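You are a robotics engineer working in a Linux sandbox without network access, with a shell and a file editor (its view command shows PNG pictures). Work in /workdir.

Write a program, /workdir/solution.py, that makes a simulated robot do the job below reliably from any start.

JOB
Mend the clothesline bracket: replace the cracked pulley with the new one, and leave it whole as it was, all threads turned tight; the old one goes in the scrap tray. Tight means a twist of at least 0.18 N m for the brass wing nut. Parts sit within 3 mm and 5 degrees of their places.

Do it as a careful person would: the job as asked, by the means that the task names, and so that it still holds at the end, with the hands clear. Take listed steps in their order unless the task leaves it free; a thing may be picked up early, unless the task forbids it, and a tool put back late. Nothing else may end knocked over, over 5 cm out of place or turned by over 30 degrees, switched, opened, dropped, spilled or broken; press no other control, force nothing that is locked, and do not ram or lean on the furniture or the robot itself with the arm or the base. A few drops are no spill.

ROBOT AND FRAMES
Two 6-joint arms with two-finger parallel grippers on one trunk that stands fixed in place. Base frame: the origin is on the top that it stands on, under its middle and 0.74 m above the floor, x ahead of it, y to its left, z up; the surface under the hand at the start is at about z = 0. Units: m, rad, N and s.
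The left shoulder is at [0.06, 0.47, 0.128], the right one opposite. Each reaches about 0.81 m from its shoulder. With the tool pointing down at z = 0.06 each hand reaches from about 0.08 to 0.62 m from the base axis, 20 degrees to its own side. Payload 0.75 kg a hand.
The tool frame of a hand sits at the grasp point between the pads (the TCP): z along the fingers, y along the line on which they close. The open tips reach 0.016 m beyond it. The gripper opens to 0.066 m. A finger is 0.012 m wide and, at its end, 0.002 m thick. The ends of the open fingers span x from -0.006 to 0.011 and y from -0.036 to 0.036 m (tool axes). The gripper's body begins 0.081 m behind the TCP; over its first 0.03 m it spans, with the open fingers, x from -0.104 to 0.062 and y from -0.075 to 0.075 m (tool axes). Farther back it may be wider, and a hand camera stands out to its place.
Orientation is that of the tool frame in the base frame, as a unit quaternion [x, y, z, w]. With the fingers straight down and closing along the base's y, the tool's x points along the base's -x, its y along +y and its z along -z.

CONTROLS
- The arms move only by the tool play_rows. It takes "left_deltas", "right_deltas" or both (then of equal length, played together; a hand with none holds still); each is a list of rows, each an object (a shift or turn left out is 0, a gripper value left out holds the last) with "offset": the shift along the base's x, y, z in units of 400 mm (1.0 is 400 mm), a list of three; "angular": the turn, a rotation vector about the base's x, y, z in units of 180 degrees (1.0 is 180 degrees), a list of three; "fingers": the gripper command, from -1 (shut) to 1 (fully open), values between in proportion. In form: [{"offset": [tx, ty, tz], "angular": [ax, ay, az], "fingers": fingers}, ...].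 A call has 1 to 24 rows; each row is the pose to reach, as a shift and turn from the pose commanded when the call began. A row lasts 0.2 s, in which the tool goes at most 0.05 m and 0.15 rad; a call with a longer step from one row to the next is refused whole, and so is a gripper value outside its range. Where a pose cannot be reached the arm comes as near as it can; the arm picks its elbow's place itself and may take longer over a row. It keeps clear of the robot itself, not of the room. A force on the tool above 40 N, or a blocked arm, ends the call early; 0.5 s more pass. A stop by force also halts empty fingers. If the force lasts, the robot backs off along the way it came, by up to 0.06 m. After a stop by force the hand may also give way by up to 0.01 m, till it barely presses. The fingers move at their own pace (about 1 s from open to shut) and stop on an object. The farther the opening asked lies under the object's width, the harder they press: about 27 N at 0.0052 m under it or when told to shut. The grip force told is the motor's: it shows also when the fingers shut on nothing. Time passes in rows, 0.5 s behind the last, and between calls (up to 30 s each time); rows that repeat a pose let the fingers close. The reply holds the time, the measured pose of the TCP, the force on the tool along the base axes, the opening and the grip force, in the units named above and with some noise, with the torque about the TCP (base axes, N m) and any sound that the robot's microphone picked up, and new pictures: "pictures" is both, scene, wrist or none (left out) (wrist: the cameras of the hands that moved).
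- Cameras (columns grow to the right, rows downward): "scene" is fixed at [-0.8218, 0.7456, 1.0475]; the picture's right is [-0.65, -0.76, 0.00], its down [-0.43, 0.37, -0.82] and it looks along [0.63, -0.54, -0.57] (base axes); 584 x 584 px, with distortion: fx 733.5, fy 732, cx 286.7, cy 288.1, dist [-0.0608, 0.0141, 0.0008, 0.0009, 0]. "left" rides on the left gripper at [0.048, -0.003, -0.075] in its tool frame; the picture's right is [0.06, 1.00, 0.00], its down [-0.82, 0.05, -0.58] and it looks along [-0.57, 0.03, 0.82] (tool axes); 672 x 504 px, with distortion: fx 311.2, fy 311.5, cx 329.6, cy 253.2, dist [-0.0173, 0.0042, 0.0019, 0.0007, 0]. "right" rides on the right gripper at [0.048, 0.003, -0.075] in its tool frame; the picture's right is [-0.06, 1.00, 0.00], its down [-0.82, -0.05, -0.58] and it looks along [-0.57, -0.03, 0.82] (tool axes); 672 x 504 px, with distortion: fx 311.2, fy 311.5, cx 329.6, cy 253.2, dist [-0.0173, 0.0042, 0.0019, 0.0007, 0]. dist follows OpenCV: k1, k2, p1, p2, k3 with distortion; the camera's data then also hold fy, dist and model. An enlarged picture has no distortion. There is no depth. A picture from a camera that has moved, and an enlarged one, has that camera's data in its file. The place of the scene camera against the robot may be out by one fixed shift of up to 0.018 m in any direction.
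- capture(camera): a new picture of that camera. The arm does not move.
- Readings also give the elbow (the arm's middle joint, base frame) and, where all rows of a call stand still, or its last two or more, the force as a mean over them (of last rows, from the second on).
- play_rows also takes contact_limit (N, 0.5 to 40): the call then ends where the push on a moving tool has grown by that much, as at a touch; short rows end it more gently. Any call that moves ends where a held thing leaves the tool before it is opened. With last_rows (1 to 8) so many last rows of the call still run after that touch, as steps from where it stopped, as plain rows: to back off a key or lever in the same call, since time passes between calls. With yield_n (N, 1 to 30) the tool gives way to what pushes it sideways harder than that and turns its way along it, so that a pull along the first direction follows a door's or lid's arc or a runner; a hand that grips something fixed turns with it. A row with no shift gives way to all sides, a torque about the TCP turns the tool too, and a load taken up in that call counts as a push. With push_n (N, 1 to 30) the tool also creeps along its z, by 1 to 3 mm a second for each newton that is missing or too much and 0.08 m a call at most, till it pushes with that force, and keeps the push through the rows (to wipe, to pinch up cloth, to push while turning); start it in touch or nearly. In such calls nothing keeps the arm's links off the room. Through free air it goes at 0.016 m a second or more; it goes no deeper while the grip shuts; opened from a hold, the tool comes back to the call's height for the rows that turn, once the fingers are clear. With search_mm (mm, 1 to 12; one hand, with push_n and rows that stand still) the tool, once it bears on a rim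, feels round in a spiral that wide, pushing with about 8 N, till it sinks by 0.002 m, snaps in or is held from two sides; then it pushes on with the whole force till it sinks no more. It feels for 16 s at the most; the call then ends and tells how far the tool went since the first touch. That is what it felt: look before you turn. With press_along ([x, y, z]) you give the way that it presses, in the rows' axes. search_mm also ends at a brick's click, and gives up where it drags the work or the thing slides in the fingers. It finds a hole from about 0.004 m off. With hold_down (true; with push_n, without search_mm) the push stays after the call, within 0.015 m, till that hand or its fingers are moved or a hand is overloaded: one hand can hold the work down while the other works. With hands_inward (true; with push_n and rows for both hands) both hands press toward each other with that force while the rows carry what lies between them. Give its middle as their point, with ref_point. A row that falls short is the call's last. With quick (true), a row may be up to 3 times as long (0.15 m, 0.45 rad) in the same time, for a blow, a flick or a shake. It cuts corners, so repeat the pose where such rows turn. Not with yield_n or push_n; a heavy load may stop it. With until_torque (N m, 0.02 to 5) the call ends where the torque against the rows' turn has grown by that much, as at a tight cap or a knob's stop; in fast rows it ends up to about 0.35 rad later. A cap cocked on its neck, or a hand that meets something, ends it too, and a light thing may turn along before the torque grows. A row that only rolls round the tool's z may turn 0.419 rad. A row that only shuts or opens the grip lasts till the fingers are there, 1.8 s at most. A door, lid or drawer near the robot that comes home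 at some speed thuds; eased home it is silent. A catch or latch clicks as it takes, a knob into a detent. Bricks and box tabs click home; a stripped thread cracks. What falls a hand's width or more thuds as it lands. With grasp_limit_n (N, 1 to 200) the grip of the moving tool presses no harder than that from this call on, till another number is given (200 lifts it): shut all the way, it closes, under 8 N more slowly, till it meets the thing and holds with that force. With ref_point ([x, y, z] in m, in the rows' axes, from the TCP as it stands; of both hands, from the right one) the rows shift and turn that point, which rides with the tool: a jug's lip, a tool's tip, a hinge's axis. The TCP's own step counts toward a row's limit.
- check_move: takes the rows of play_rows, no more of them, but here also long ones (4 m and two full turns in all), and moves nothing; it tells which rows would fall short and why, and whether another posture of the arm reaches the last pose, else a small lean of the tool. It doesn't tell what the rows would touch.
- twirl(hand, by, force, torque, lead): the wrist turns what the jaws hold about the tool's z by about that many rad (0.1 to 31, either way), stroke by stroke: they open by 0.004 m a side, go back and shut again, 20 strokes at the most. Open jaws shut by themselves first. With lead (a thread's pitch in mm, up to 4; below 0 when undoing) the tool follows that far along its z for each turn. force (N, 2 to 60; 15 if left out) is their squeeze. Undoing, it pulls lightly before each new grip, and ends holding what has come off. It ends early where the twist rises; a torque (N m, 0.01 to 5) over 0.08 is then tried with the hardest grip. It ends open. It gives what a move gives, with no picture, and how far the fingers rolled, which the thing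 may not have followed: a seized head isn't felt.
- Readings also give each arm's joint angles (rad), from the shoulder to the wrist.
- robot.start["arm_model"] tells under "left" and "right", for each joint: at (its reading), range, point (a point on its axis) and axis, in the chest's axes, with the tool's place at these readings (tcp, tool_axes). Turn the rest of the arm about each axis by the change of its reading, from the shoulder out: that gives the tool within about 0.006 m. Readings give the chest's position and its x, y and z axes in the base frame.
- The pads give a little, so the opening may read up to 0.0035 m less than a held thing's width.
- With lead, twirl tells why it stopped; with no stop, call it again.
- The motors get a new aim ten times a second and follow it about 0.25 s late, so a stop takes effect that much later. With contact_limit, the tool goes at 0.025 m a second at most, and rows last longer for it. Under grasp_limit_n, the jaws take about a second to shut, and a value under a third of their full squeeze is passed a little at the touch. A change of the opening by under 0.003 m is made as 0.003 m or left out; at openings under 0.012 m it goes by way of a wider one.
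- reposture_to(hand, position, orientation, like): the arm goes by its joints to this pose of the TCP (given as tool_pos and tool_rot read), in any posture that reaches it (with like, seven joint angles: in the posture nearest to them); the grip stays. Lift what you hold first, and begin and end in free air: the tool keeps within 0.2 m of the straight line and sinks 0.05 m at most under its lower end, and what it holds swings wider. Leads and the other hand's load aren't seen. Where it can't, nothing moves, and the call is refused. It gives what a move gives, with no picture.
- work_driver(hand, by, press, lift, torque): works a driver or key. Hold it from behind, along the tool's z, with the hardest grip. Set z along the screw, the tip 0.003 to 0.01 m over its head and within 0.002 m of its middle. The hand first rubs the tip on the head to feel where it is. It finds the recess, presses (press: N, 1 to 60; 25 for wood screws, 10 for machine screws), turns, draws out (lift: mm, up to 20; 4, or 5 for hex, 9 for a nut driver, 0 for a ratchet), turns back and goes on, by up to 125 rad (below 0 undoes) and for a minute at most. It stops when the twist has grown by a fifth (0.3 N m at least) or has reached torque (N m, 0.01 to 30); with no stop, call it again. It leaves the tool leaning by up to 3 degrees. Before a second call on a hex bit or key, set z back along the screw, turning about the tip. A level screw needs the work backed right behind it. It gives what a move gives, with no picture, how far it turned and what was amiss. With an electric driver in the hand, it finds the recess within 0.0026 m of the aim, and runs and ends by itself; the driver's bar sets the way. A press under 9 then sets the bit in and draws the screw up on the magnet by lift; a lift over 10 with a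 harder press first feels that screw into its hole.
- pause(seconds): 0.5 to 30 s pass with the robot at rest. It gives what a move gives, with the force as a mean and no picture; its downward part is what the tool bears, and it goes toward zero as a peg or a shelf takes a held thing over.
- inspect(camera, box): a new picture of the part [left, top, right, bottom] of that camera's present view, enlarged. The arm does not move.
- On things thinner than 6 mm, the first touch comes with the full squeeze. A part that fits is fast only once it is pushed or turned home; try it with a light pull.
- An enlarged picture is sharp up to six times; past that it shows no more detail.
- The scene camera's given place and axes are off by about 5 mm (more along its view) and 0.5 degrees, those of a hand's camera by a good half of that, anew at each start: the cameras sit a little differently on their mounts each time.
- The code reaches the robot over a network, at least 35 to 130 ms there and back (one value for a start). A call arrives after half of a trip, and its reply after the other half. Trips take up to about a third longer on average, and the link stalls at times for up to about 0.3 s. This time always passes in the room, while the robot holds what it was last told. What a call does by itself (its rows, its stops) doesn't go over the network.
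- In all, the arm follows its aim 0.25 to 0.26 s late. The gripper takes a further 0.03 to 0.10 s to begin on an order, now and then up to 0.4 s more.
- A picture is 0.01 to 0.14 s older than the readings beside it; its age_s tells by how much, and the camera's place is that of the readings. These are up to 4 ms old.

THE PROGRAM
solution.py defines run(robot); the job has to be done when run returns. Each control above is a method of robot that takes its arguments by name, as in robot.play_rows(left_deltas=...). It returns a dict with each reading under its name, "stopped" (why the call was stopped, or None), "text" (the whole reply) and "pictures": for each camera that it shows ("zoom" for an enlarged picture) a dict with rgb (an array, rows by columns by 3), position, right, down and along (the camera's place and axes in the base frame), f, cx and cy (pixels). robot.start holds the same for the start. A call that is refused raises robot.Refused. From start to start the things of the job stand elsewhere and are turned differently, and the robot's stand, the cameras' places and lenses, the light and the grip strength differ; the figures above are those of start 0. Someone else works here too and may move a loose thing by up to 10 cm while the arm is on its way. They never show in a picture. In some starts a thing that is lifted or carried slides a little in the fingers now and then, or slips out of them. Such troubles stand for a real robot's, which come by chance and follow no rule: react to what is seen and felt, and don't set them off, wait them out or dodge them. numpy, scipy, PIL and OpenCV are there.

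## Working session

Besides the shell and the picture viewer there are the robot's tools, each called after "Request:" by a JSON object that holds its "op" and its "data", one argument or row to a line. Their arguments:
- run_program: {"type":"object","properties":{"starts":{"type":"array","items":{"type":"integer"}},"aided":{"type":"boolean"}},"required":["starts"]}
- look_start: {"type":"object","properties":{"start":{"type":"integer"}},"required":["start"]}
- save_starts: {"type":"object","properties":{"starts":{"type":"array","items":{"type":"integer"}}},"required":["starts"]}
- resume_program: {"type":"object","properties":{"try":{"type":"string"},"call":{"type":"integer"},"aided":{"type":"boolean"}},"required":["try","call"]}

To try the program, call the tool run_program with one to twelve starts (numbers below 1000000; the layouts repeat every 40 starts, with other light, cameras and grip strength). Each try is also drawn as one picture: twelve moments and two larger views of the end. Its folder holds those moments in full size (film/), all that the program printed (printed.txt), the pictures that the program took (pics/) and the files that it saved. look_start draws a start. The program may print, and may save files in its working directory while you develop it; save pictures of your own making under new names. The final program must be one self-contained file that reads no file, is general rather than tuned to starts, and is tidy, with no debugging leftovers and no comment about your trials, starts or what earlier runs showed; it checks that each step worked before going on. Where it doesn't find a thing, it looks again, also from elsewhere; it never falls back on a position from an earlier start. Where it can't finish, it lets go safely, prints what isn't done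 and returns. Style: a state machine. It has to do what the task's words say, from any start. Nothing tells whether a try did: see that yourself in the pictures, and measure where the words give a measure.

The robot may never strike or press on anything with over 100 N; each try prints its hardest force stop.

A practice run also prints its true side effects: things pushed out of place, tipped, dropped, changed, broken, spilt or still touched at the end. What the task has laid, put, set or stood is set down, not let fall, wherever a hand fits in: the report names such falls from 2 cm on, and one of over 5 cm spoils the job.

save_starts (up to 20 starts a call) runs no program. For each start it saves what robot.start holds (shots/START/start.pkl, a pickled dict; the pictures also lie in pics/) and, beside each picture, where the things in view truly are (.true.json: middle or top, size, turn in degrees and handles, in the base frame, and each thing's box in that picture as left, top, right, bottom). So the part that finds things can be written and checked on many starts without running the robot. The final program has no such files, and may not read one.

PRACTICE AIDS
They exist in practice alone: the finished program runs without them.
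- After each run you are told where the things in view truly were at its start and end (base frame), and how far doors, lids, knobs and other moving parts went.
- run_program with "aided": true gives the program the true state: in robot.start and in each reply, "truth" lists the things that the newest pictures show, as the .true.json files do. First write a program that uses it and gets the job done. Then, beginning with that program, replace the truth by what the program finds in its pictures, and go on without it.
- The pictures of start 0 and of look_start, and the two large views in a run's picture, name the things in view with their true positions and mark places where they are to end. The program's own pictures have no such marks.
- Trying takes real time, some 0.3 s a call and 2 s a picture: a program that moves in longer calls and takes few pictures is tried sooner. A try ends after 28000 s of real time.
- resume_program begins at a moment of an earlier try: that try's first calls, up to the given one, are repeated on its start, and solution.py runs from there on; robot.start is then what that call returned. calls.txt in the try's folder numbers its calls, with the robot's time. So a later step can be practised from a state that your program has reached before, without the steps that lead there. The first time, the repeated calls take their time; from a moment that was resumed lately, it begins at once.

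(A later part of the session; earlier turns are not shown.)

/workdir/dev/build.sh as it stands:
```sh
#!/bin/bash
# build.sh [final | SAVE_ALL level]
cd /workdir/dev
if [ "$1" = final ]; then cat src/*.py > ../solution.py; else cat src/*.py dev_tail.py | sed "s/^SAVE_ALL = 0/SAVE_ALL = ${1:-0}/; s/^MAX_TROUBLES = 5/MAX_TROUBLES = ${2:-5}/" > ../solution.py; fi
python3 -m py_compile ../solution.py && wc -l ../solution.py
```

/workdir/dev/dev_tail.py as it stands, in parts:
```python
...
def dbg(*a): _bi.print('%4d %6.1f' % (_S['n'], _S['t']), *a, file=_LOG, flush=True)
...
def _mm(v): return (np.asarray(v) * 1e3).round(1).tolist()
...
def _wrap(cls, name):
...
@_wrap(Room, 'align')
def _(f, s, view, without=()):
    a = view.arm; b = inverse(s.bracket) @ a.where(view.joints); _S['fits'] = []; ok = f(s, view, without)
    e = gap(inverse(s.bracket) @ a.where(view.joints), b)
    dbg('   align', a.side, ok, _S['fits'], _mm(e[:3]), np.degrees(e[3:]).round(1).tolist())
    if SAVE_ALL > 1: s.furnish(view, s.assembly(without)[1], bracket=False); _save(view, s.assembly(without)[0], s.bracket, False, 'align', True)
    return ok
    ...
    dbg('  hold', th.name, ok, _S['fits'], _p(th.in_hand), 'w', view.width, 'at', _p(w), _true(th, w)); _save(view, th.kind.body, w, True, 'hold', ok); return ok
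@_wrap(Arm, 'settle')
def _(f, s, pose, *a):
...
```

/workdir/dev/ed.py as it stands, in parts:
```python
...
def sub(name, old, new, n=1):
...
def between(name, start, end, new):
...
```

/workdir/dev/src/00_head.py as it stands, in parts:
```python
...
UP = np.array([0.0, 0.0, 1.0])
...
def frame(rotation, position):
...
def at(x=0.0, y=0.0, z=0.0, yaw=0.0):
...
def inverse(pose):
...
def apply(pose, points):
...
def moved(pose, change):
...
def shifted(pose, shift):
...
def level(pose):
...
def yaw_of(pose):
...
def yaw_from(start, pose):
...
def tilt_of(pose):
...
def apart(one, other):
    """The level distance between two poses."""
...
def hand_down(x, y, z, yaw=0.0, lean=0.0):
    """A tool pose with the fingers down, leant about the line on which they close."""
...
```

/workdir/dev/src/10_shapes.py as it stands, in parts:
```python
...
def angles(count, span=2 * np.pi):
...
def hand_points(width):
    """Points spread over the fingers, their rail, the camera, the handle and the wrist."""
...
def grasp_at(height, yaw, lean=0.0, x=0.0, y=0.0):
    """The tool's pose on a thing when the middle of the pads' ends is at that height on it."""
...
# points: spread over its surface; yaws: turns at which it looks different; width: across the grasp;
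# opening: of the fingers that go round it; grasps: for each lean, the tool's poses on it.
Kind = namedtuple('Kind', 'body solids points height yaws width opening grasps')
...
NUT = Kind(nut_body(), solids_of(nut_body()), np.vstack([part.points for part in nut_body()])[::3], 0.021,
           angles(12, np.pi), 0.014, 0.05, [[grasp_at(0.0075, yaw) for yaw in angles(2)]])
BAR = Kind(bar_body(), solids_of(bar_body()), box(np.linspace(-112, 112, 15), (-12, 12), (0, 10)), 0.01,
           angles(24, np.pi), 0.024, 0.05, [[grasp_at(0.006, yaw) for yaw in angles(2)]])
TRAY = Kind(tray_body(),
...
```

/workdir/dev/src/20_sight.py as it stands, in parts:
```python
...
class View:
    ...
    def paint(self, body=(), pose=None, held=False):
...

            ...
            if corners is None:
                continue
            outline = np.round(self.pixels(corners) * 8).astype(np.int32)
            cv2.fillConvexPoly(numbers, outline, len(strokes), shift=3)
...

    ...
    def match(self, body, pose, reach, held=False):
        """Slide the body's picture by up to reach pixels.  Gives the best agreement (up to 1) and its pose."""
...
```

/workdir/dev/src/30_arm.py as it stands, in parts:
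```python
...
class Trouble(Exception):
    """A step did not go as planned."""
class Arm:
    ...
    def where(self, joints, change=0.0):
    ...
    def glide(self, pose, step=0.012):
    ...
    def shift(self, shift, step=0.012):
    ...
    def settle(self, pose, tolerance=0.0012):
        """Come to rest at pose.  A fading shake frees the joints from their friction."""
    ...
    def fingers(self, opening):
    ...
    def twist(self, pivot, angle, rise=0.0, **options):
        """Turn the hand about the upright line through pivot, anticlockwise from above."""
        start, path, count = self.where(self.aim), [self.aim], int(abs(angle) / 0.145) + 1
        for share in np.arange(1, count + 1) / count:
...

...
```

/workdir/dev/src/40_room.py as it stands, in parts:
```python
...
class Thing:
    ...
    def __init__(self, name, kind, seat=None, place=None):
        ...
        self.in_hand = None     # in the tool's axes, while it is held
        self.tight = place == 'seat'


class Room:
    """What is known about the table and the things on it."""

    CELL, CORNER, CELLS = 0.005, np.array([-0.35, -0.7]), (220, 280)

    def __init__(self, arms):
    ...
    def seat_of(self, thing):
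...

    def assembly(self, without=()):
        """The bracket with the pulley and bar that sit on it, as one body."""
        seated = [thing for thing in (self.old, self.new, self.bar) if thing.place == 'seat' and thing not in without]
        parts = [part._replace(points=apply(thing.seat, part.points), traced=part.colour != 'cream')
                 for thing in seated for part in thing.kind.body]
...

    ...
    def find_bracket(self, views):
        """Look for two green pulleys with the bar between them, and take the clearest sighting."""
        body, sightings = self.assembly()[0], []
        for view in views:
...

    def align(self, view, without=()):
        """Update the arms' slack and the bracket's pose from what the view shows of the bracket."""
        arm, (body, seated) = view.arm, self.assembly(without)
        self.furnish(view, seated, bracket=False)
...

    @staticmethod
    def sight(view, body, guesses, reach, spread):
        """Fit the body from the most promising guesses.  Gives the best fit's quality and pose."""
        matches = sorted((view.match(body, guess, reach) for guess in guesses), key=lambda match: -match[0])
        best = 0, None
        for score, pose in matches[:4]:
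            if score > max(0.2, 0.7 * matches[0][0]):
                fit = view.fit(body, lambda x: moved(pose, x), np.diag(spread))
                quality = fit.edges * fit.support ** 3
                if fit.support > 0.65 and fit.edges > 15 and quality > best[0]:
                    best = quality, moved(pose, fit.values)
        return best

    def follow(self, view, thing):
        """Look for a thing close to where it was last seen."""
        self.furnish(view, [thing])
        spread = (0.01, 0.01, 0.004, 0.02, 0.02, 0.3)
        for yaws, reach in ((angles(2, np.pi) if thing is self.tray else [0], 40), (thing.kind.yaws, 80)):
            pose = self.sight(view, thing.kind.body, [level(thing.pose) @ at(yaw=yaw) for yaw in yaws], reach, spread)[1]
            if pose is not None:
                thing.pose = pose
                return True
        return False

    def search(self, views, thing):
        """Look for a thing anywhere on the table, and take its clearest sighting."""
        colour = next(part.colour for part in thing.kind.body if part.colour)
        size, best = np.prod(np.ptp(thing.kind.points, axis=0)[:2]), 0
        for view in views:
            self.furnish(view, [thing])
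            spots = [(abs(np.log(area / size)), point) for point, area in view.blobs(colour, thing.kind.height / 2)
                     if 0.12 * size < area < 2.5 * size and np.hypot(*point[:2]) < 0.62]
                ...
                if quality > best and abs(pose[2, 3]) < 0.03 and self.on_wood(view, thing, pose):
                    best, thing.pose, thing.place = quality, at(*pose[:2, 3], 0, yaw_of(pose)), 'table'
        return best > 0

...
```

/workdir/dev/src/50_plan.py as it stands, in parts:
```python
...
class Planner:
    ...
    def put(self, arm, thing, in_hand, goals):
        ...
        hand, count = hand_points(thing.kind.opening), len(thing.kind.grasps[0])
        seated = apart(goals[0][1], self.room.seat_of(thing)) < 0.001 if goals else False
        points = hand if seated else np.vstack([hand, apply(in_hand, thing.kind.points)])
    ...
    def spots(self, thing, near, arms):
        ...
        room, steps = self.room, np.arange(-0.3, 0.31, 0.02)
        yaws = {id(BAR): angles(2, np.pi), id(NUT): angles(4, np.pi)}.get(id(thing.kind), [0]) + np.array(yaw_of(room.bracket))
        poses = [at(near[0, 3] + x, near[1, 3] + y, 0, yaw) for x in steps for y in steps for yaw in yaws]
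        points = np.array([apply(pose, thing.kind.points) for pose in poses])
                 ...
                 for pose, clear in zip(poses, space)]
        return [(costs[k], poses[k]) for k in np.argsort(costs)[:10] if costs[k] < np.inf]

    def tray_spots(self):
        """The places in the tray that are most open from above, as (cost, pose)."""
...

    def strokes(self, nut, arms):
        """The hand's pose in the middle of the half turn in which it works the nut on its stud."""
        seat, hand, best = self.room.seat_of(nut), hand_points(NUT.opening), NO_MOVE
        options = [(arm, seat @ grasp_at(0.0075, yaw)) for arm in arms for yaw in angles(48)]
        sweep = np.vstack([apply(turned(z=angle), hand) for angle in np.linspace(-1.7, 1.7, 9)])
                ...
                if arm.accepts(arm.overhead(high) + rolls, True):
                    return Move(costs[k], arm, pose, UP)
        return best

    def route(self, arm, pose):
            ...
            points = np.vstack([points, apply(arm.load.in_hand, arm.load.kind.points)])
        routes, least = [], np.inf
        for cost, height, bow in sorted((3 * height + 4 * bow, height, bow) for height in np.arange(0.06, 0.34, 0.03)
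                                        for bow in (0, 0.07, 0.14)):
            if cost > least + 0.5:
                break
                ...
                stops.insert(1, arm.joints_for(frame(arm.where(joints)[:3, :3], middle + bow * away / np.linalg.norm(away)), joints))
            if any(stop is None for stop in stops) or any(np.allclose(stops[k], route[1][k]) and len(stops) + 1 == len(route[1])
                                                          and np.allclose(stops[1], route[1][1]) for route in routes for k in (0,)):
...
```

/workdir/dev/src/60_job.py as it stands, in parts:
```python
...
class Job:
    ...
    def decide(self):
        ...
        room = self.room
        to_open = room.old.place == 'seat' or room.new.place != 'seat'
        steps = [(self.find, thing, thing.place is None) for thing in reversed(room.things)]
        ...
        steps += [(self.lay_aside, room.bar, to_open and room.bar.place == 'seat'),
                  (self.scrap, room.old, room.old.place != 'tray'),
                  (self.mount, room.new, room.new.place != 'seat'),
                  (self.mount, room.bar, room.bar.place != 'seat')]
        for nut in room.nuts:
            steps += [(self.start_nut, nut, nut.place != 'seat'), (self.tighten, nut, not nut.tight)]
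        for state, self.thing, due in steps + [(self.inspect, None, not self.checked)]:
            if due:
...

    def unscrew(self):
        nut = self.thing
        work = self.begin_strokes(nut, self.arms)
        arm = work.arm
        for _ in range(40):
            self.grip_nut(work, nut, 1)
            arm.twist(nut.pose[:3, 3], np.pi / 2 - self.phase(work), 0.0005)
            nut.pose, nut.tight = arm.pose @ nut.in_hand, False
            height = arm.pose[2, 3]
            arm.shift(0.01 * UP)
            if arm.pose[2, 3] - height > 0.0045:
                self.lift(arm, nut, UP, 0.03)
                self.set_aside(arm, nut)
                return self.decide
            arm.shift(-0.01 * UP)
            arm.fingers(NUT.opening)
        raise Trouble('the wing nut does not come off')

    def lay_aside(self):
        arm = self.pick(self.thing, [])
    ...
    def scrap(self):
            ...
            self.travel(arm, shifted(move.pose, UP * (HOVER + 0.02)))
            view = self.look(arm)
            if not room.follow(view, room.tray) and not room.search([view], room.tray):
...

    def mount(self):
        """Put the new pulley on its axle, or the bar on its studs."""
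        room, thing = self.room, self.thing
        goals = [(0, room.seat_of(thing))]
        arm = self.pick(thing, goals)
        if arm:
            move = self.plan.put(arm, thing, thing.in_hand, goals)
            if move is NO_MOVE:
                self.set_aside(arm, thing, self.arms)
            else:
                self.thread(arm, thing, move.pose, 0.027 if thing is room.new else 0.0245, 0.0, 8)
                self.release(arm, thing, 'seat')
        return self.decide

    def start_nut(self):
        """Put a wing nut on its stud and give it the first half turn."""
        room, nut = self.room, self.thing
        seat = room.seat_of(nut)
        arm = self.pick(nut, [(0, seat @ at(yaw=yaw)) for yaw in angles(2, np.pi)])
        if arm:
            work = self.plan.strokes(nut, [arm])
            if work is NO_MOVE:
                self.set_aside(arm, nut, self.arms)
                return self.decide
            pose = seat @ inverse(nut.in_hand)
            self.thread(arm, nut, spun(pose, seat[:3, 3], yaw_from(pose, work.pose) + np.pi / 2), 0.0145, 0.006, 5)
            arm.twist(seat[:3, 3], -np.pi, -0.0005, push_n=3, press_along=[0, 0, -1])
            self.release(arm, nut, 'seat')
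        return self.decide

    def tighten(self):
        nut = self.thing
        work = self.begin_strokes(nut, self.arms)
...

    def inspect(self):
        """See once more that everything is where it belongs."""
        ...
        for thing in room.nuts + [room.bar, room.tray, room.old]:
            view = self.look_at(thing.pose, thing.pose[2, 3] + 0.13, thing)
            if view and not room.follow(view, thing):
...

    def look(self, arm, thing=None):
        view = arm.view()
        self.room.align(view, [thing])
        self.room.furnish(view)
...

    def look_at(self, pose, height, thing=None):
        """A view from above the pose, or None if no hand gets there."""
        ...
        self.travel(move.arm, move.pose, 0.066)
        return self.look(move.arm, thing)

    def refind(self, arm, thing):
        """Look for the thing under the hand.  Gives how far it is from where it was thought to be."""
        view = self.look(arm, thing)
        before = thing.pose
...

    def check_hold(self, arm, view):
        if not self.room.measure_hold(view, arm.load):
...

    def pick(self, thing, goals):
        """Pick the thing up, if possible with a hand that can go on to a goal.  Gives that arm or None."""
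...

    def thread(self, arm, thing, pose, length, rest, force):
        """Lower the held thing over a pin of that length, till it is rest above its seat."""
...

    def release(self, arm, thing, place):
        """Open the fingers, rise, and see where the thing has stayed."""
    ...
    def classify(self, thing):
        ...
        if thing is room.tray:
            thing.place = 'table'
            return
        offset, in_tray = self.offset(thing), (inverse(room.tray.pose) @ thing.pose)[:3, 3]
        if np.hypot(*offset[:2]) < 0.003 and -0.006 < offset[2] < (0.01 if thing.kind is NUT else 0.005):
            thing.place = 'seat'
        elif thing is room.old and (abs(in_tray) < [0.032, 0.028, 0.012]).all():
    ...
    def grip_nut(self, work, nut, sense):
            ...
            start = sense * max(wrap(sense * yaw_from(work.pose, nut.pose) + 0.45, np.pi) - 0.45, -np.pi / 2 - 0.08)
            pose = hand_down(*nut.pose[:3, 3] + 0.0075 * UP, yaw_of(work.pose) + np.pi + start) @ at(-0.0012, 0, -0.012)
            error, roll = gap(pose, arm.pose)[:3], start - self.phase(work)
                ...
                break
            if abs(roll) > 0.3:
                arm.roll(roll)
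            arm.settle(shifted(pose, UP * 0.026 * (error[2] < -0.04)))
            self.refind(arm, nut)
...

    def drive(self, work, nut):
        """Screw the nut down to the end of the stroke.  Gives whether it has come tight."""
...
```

```bash
cd /workdir/dev; cp -r src src_ctx4; cat > e1.py <<'EOF'
from ed import *
# shapes: the bar's two grasps are separate groups, so that it keeps its way round
sub('shapes', "angles(24, np.pi), 0.024, 0.05, [[grasp_at(0.006, yaw) for yaw in angles(2)]])", "angles(24, np.pi), 0.024, 0.05, [[grasp_at(0.006, yaw)] for yaw in angles(2)])")
sub('shapes', "grasps: for each lean, the tool's poses on it.", "grasps: the tool's poses on it, in groups of like ones.")
sub('arm', "int(abs(angle) / 0.145) + 1", "int(abs(angle) / 0.135) + 1")
# room
sub('room', """Its place is 'seat', 'table', 'tray', 'hand' or None while it is unknown.\"\"\"""", """Its place is 'seat', 'table', 'tray', 'hand', 'astray' (on the bracket) or None (unknown).\"\"\"""")
sub('room', """        self.tight = place == 'seat'

""", """        self.tight = place == 'seat'

    def seen_at(self, pose):
        \"\"\"All things look alike after half a turn, so take the way round that is nearer to the last one.\"\"\"
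        flipped = self.pose is not None and abs(yaw_from(self.pose, pose)) > np.pi / 2
        self.pose = pose @ at(yaw=np.pi * flipped)

""")
sub('room', "def assembly(self, without=()):", "def assembly(self):")
sub('room', "if thing.place == 'seat' and thing not in without]\n        parts", "if thing.place == 'seat']\n        parts")
sub('room', "def align(self, view, without=()):", "def align(self, view):")
sub('room', "self.assembly(without)", "self.assembly()")
between('room', "    @staticmethod\n    def sight(", "    def search(", '''    @staticmethod
    def trace(view, body, pose, spread):
        """Fit the body's outline from that pose.  Gives the fit's quality (0 if it fails) and pose."""
        fit = view.fit(body, lambda x: moved(pose, x), np.diag(spread))
        return fit.edges * fit.support ** 3 * (fit.support > 0.65 and fit.edges > 15), moved(pose, fit.values)

    def sight(self, view, body, guesses, reach, spread):
        """Slide the guesses to where they match, and trace the body from the most promising ones."""
        matches = sorted((view.match(body, guess, reach) for guess in guesses), key=lambda match: -match[0])
        traces = [self.trace(view, body, pose, spread) for score, pose in matches[:4] if score > max(0.2, 0.7 * matches[0][0])]
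        return max(traces, key=lambda trace: trace[0], default=(0, None))

    def follow(self, view, thing):
        """Look for a thing where it was last seen, and close by."""
        self.furnish(view, [thing])
        body, last, spread = thing.kind.body, level(thing.pose), (0.01, 0.01, 0.004, 0.02, 0.02, 0.3)
        pinned = thing is self.bar and thing.place == 'seat'
        if pinned:
            last, spread = frame(last[:3, :3], self.seat_of(thing)[:3, 3]), (0.001, 0.001, 0.002, 0.01, 0.01, 0.02)
        quality, pose = self.trace(view, body, last, spread)
        for yaws, reach in [] if pinned else ((angles(2, np.pi) if thing is self.tray else [0], 40), (thing.kind.yaws, 80)):
            other = self.sight(view, body, [last @ at(yaw=yaw) for yaw in yaws], reach, spread)
            if other[0] > 1.05 * quality:
                quality, pose = other
            if quality:
                break
        if quality:
            thing.seen_at(pose)
        return quality > 0

''')
sub('room', """                    best, thing.pose, thing.place = quality, at(*pose[:2, 3], 0, yaw_of(pose)), 'table'
        return best > 0""", """                    best, found = quality, at(*pose[:2, 3], 0, yaw_of(pose))
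        if best:
            thing.seen_at(found)
            thing.place = 'table'
        return best > 0""")
sub('room', "size, best = np.prod(np.ptp(thing.kind.points, axis=0)[:2]), 0", "size, best, found = np.prod(np.ptp(thing.kind.points, axis=0)[:2]), 0, None")
# plan
sub('plan', "        yaws = {id(BAR): angles(2, np.pi), id(NUT): angles(4, np.pi)}.get(id(thing.kind), [0]) + np.array(yaw_of(room.bracket))\n",
 "        yaws = yaw_of(room.bracket) + angles(4)[:max(4 // len(thing.kind.grasps[0]), 1)]\n")
sub('plan', "np.argsort(costs)[:10] if", "np.argsort(costs)[:6 * len(yaws) + 4] if")
sub('plan', "seated = apart(goals[0][1], self.room.seat_of(thing)) < 0.001 if goals else False", "seated = any(goal[2, 3] > 0.05 for _, goal in goals)")
between('plan', "        routes, least = [], np.inf\n", "            if cost > least + 0.5", """        routes, least = [], np.inf
        heights = np.unique(np.maximum(np.arange(0.06, 0.34, 0.03), min(start[2, 3], pose[2, 3])))
        for cost, height, bow in sorted((3 * height + 4 * bow, height, bow) for height in heights for bow in (0, 0.07, 0.14)):
""")
between('plan', "            if any(stop is None for stop in stops) or any(", "                continue\n            swept", "            if any(stop is None for stop in stops):\n")
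sub('plan', "seat, hand, best = self.room.seat_of(nut), hand_points(NUT.opening), NO_MOVE", "seat, hand = self.room.seat_of(nut), hand_points(NUT.opening)")
sub('plan', "                    return Move(costs[k], arm, pose, UP)\n        return best", "                    return Move(costs[k], arm, pose, UP)\n        return NO_MOVE")
sub('plan', "def strokes(self, nut, arms):", "def strokes(self, nut):")
sub('plan', "for arm in arms for yaw in angles(48)]", "for arm in self.room.arms for yaw in angles(48)]")
# job
between('job', "        to_open = room.old", "                  (self.scrap, room.old", """        to_swap = room.old.place == 'seat' or room.new.place != 'seat'
        steps = [(self.find, thing, thing.place is None) for thing in reversed(room.things)]
        steps += [(self.lay_aside, thing, thing.place == 'astray') for thing in room.nuts]
        steps += [(self.unscrew, nut, nut.place == 'seat' and (to_swap or room.bar.place != 'seat')) for nut in room.nuts]
        steps += [(self.lay_aside, room.bar, room.bar.place == 'astray' or to_swap and room.bar.place == 'seat'),
""")
between('job', "    def unscrew(self):", "    def lay_aside", '''    def unscrew(self):
        nut = self.thing
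        work = self.begin_strokes(nut)
        arm = work.arm
        for _ in range(40):
            self.grip_nut(work, nut, 1)
            nut.tight, before = False, arm.pose
            arm.twist(nut.pose[:3, 3], np.pi / 2 - self.phase(work), 0.0005)
            nut.pose = nut.pose @ at(yaw=yaw_from(before, arm.pose))
            if self.offset(nut)[2] > 0.0025 and self.comes_off(arm):
                self.lift(arm, nut, UP, 0.03)
                self.set_aside(arm, nut)
                return self.decide
            arm.fingers(NUT.opening)
        raise Trouble('the wing nut does not come off')

''')
between('job', "    def mount(self):", "    def inspect(self):", '''    def mount(self):
        """Put the new pulley on its axle, the bar on its studs or a wing nut on its stud."""
        room, thing = self.room, self.thing
        arm = self.pick(thing, self.plan.seats(thing))
        if arm:
            move = self.plan.put(arm, thing, thing.in_hand, self.plan.seats(thing))
            if move is NO_MOVE:
                self.set_aside(arm, thing, self.arms)
            else:
                self.thread(arm, thing, move.pose, *{room.new: (0.027, 0), room.bar: (0.0245, 0)}.get(thing, (0.0145, 0.0065)))
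                self.release(arm, thing, 'seat')
        return self.decide

    def tighten(self):
        nut = self.thing
        work = self.begin_strokes(nut)
        arm = work.arm
        for _ in range(40):
            self.grip_nut(work, nut, -1)
            height, before = self.offset(nut)[2], arm.pose
            if height > 0.0045:
                arm.twist(nut.pose[:3, 3], -np.pi / 2 - self.phase(work), -0.0005, push_n=3, press_along=[0, 0, -1])
            else:
                nut.tight = self.drive(work, nut)
            nut.pose = nut.pose @ at(yaw=yaw_from(before, arm.pose))
            arm.fingers(NUT.opening)
            if nut.tight:
                arm.shift(0.055 * UP)
                return self.decide if height < 0.003 else self.unscrew
        raise Trouble('the wing nut does not come tight')

''')
sub('job', """                  (self.mount, room.bar, room.bar.place != 'seat')]
        for nut in room.nuts:
            steps += [(self.start_nut, nut, nut.place != 'seat'), (self.tighten, nut, not nut.tight)]
""", """                  (self.mount, room.bar, room.bar.place != 'seat')]
        steps += [(self.mount, nut, nut.place != 'seat') for nut in room.nuts]
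        steps += [(self.tighten, nut, not nut.tight) for nut in room.nuts]
""")
sub('job', "view = self.look_at(thing.pose, thing.pose[2, 3] + 0.13, thing)", "view = self.look_at(thing.pose, thing.pose[2, 3] + 0.13)")
sub('job', "    def look(self, arm, thing=None):\n        view = arm.view()\n        self.room.align(view, [thing])", "    def look(self, arm):\n        view = arm.view()\n        self.room.align(view)")
sub('job', "def look_at(self, pose, height, thing=None):", "def look_at(self, pose, height):")
sub('job', "return self.look(move.arm, thing)", "return self.look(move.arm)")
sub('job', "view = self.look(arm, thing)", "view = self.look(arm)")
between('job', "    def check_hold(self", "    def pick(self", '''    def watch_load(self, arm):
        """Look at the held thing and at the bracket.  Gives the thing's offset from its seat."""
        view, thing = self.look(arm), arm.load
        if not self.room.measure_hold(view, thing):
            raise Trouble(f'the {thing.name} does not show in the fingers')
        thing.pose = view.tool @ thing.in_hand
        return self.offset(thing)

''')
between('job', "    def thread(self", "    def release(self", '''    def thread(self, arm, thing, pose, length, rest):
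        """Lower the held thing over a pin of that length, till it is rest above its seat."""
        room = self.room
        hover = thing.seat @ at(z=length + 0.006, yaw=yaw_from(room.seat_of(thing), pose @ thing.in_hand))
        self.travel(arm, shifted(pose, UP * (length + 0.03)))
        self.watch_load(arm)
        for attempt in range(5):
            for _ in range(4):
                arm.settle(room.bracket @ hover @ inverse(thing.in_hand), 0.0008)
                offset = self.watch_load(arm)
                if np.hypot(*offset[:2]) < 0.001:
                    break
            # The seeking press would turn a wing nut in the fingers, so that is steered in by sight first.
            gently = thing.kind is NUT and attempt < 3
            if gently:
                offset = self.steer_in(arm, offset, length)
            for _ in range(2):
                if gently and offset[2] > length - 0.002 or np.hypot(*offset[:2]) > 0.004:
                    break
                arm.press(3) if gently else arm.press(8, search_mm=4)
                offset = self.watch_load(arm)
                if np.hypot(*offset[:2]) < 0.003 and offset[2] < rest + 0.003 and tilt_of(thing.pose) < 0.2:
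                    return
            arm.shift(UP * (length + 0.015 - offset[2]), 0.006)
            if np.pi - tilt_of(thing.in_hand) > 0.25 and thing.kind is NUT:
                break
        raise Trouble(f'the {thing.name} does not go on')

    def steer_in(self, arm, offset, length):
        """Rest the held thing lightly on the pin's tip and nudge it to the middle till it sinks."""
        arm.shift(UP * (length - 0.006 - offset[2]), 0.002)
        for _ in range(7):
            offset = self.watch_load(arm)
            aside = np.hypot(*offset[:2])
            if offset[2] < length - 0.002 or aside > 0.004:
                break
            arm.shift(-offset * [1, 1, 0] * max(1, 0.001 / aside) - 0.0004 * UP)
        return offset

''')
sub('job', """        else:
            thing.place = 'table'

    def begin_strokes(self, nut, arms):
        work = self.plan.strokes(nut, arms)""", """        else:
            thing.place = 'table' if thing.pose[2, 3] < 0.025 else 'astray'

    def begin_strokes(self, nut):
        work = self.plan.strokes(nut)""")
between('job', "            pose = hand_down(*nut.pose[:3, 3]", "            if abs(roll) > 0.3:", """            pose = at(*nut.pose[:3, 3]) @ grasp_at(0.0075, yaw_of(work.pose) + np.pi + start)
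            error, roll = apply(inverse(arm.pose), pose[:3, 3]), start - self.phase(work)
            if attempt and (abs(error) < [0.0015, 0.002, 0.0015]).all() and abs(roll) < 0.2:
                break
""")
sub('job', "UP * 0.026 * (error[2] < -0.04)", "UP * 0.026 * (error[2] > 0.04)")
sub('job', "    def drive(self, work, nut):", '''    @staticmethod
    def comes_off(arm):
        """Pull lightly on the held nut.  If its thread still holds it, the hand goes back."""
        start, height = arm.where(arm.aim), arm.pose[2, 3]
        for step in (0.01, 0.005, 0.005):
            arm.shift(step * UP)
            if arm.force[2] < -10:
                break
            if arm.pose[2, 3] - height > 0.007:
                return True
        arm.glide(start)
        return False

    def drive(self, work, nut):''')
sub('plan', "    def tray_spots(self):", '''    def seats(self, thing):
        """The ways in which a thing fits its seat, as (cost, pose).  The bar should go back as it was."""
        yaws = angles(6, np.pi) if thing.kind is NUT else angles(2) if thing.kind is BAR else [0]
        return [(yaw * (thing.kind is BAR), self.room.seat_of(thing) @ at(yaw=yaw)) for yaw in yaws]

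    def tray_spots(self):''')
sub('dev_tail.py', "def _(f, s, view, without=()):", "def _(f, s, view):")
sub('dev_tail.py', "ok = f(s, view, without)", "ok = f(s, view)")
sub('dev_tail.py', "s.assembly(without)", "s.assembly()", 0)
sub('dev_tail.py', "@_wrap(Arm, 'settle')", """@_wrap(Job, 'watch_load')
def _(f, s, arm):
    o = f(s, arm); dbg('   offset', _mm(o)); return o
@_wrap(Arm, 'settle')""")
EOF
python3 e1.py && ./build.sh 1 5; grep -n "Tz\|shift" ../runs/023_start0/dbg.txt | sed -n 1,60p | cut -c1-150
```

```text
1607 ../solution.py
30:  48   84.7    twist 3.14 Tz -0.13 F [-1.1, 0.5, 0.0] w 0.0132 j7 -0.49
31:  49   85.6    shift [0.0, 0.0, 10.0] -> [-0.0, -1.4, 2.5] F [0.0, 3.9, -14.7] w 0.0132
32:  50   86.4    shift [-0.0, -0.0, -10.0] -> [0.1, -0.2, 0.4] F [-0.4, 0.4, 7.1] w 0.0132
39:  59  109.0    twist 3.21 Tz -0.08 F [-1.3, 0.5, -0.3] w 0.0132 j7 -0.48
40:  60  109.8    shift [0.0, 0.0, 10.0] -> [0.0, -1.1, 2.2] F [1.6, 3.7, -14.7] w 0.0132
41:  61  110.7    shift [-0.0, -0.0, -10.0] -> [0.0, -0.2, 0.4] F [-1.9, 0.4, 5.5] w 0.0132
45:  67  125.4    twist 3.16 Tz -0.1 F [0.6, 2.5, -0.3] w 0.0132 j7 -0.49
46:  68  126.2    shift [0.0, 0.0, 10.0] -> [-0.1, -1.8, 2.7] F [1.1, 4.0, -15.0] w 0.0134
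47:  69  127.0    shift [-0.0, -0.0, -10.0] -> [0.3, -1.5, 0.9] F [-0.5, -1.1, 10.0] w 0.0124
51:  75  141.7    twist 3.16 Tz -0.1 F [1.1, 1.2, -0.7] w 0.0124 j7 -0.48
52:  76  142.6    shift [0.0, 0.0, 10.0] -> [0.3, -1.8, 3.1] F [2.4, 2.6, -14.5] w 0.0128
53:  77  143.4    shift [-0.0, -0.0, -10.0] -> [-0.0, -0.1, 0.1] F [1.7, 1.3, 7.2] w 0.0124
60:  85  162.5    twist 3.22 Tz -0.13 F [0.8, 1.6, 0.4] w 0.0124 j7 -0.48
61:  86  163.3    shift [0.0, 0.0, 10.0] -> [-0.0, -1.9, 3.0] F [2.5, 2.8, -14.4] w 0.0126
62:  87  164.2    shift [-0.0, -0.0, -10.0] -> [0.1, -0.1, -0.0] F [1.5, 2.1, 7.9] w 0.0124
69:  95  183.1    twist 3.22 Tz -0.08 F [1.3, 2.9, 0.3] w 0.0124 j7 -0.48
70:  96  184.0    shift [0.0, 0.0, 10.0] -> [-0.0, -2.0, 3.1] F [2.4, 4.5, -14.1] w 0.0128
71:  97  184.8    shift [-0.0, -0.0, -10.0] -> [0.1, -0.0, 0.1] F [1.1, 1.2, 7.3] w 0.0124
78: 106  207.6    twist 3.22 Tz -0.12 F [0.3, 2.0, -0.3] w 0.0124 j7 -0.48
79: 107  208.4    shift [0.0, 0.0, 10.0] -> [-0.1, -1.8, 2.3] F [3.2, 6.8, -14.1] w 0.0128
80: 108  209.3    shift [-0.0, -0.0, -10.0] -> [0.0, -0.3, 0.4] F [0.7, 2.1, 6.0] w 0.0124
84: 114  224.4    twist 3.22 Tz -0.11 F [2.2, 4.4, 0.5] w 0.0124 j7 -0.47
85: 115  225.2    shift [0.0, 0.0, 10.0] -> [-0.2, -1.4, 2.0] F [3.5, 4.1, -14.9] w 0.0126
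86: 116  226.0    shift [-0.0, -0.0, -10.0] -> [0.1, -0.1, 0.1] F [2.7, 2.9, 5.6] w 0.0124
93: 124  244.5    twist 3.22 Tz -0.15 F [-0.8, 2.2, 0.2] w 0.0124 j7 -0.48
94: 125  245.4    shift [0.0, 0.0, 10.0] -> [0.0, -1.2, 2.4] F [2.1, 4.5, -15.7] w 0.0128
95: 126  246.2    shift [-0.0, -0.0, -10.0] -> [0.1, -0.1, 0.1] F [1.3, 1.8, 7.7] w 0.0124
102: 134  265.4    twist 3.23 Tz -0.12 F [-0.3, 1.6, 0.8] w 0.0124 j7 -0.48
103: 135  266.3    shift [0.0, 0.0, 10.0] -> [-0.2, -1.7, 2.6] F [2.1, 4.1, -15.3] w 0.0128
104: 136  267.1    shift [-0.0, -0.0, -10.0] -> [0.0, -0.1, 0.1] F [1.8, 2.1, 6.0] w 0.0124
108: 142  282.2    twist 3.22 Tz -0.16 F [0.5, 0.7, -0.9] w 0.0124 j7 -0.48
109: 143  283.0    shift [0.0, 0.0, 10.0] -> [0.1, -1.7, 2.7] F [2.4, 5.2, -14.6] w 0.0126
110: 144  283.9    shift [-0.0, -0.0, -10.0] -> [-0.0, 0.0, 0.0] F [1.0, 3.3, 5.9] w 0.0124
117: 156  316.6    twist 3.22 Tz -0.15 F [0.6, 1.8, -0.2] w 0.0124 j7 -0.48
118: 157  317.4    shift [0.0, 0.0, 10.0] -> [-0.1, -1.4, 2.9] F [1.9, 3.6, -14.8] w 0.0126
119: 158  318.2    shift [-0.0, -0.0, -10.0] -> [0.1, -0.1, -0.0] F [2.0, 1.9, 7.0] w 0.0124
126: 166  336.8    twist 3.23 Tz -0.07 F [0.1, 0.5, -1.7] w 0.0124 j7 -0.49
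127: 167  337.6    shift [0.0, 0.0, 10.0] -> [-0.5, -0.0, 5.2] F [2.4, 2.7, -1.4] w 0.0124
128: 168  339.2    shift [0.0, 0.0, 30.0] -> [-1.9, -4.0, 27.0] F [0.2, -1.2, -3.7] w 0.0124
136: 178  359.1    shift [-0.0, -0.0, -8.0] -> [2.5, 3.1, -0.9] F [1.2, 0.7, 3.1] w 0.0124
137: 180  362.1    shift [0.0, 0.0, 55.0] -> [-4.7, -5.0, 41.6] F [-0.6, -0.1, -3.2] w 0.0496
154: 200  408.5    twist 3.14 Tz -0.09 F [-0.8, -3.1, 0.4] w 0.0124 j7 -0.32
155: 201  409.3    shift [0.0, 0.0, 10.0] -> [0.1, -0.5, 0.9] F [-2.1, -4.4, -15.5] w 0.0126
156: 202  410.2    shift [-0.0, -0.0, -10.0] -> [0.0, -0.0, 0.1] F [1.6, 6.3, 4.0] w 0.0124
160: 209  428.1    twist 3.15 Tz -0.12 F [1.8, 6.8, -0.6] w 0.0124 j7 -0.31
161: 210  428.9    shift [0.0, 0.0, 10.0] -> [-0.2, -2.1, 3.1] F [0.6, -1.3, -13.5] w 0.0128
162: 211  429.8    shift [-0.0, -0.0, -10.0] -> [0.1, -0.1, 0.0] F [2.7, 7.6, 5.2] w 0.0124
169: 221  455.3    twist 3.22 Tz -0.15 F [-0.8, -0.2, -2.6] w 0.0124 j7 -0.31
170: 222  456.2    shift [0.0, 0.0, 10.0] -> [-0.2, -2.1, 2.9] F [-1.6, -1.2, -14.1] w 0.0128
171: 223  457.0    shift [-0.0, -0.0, -10.0] -> [0.1, -0.1, -0.0] F [2.1, 7.5, 4.9] w 0.0124
178: 232  479.4    twist 3.22 Tz -0.11 F [-0.8, -0.7, -4.2] w 0.0124 j7 -0.32
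179: 233  480.2    shift [0.0, 0.0, 10.0] -> [-0.1, -2.3, 3.6] F [0.2, -3.3, -15.1] w 0.0126
180: 234  481.1    shift [-0.0, -0.0, -10.0] -> [0.0, -0.0, 0.1] F [2.6, 4.6, 4.7] w 0.0124
187: 242  499.9    twist 3.22 Tz -0.1 F [0.6, 4.3, 0.1] w 0.0124 j7 -0.31
188: 243  500.9    shift [0.0, 0.0, 10.0] -> [-0.1, -1.4, 2.5] F [-0.4, -4.0, -14.0] w 0.0126
189: 244  501.7    shift [-0.0, -0.0, -10.0] -> [0.1, 0.1, -0.1] F [3.1, 7.5, 3.3] w 0.0124
196: 256  535.1    twist 3.22 Tz -0.1 F [0.3, 2.9, 0.4] w 0.0124 j7 -0.31
197: 257  535.9    shift [0.0, 0.0, 10.0] -> [0.1, -0.8, 1.3] F [-0.1, -1.9, -14.4] w 0.0128
198: 258  536.8    shift [-0.0, -0.0, -10.0] -> [0.0, -0.1, 0.0] F [2.2, 4.7, 2.7] w 0.0124
205: 268  563.1    twist 3.22 Tz -0.09 F [-1.1, 2.0, -2.9] w 0.0124 j7 -0.31
```

```bash
cd /workdir/dev; cat > e2.py <<'EOF'
from ed import *
sub('job', "                arm.twist(nut.pose[:3, 3], -np.pi / 2 - self.phase(work), -0.0005, push_n=3, press_along=[0, 0, -1])", "                nut.tight = not arm.twist(nut.pose[:3, 3], -np.pi / 2 - self.phase(work), -0.0005, push_n=3, press_along=[0, 0, -1])")
EOF
python3 e2.py && ./build.sh 1 6; python3 -m pyflakes ../solution.py 2>/dev/null | head
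```

```text
1607 ../solution.py
```

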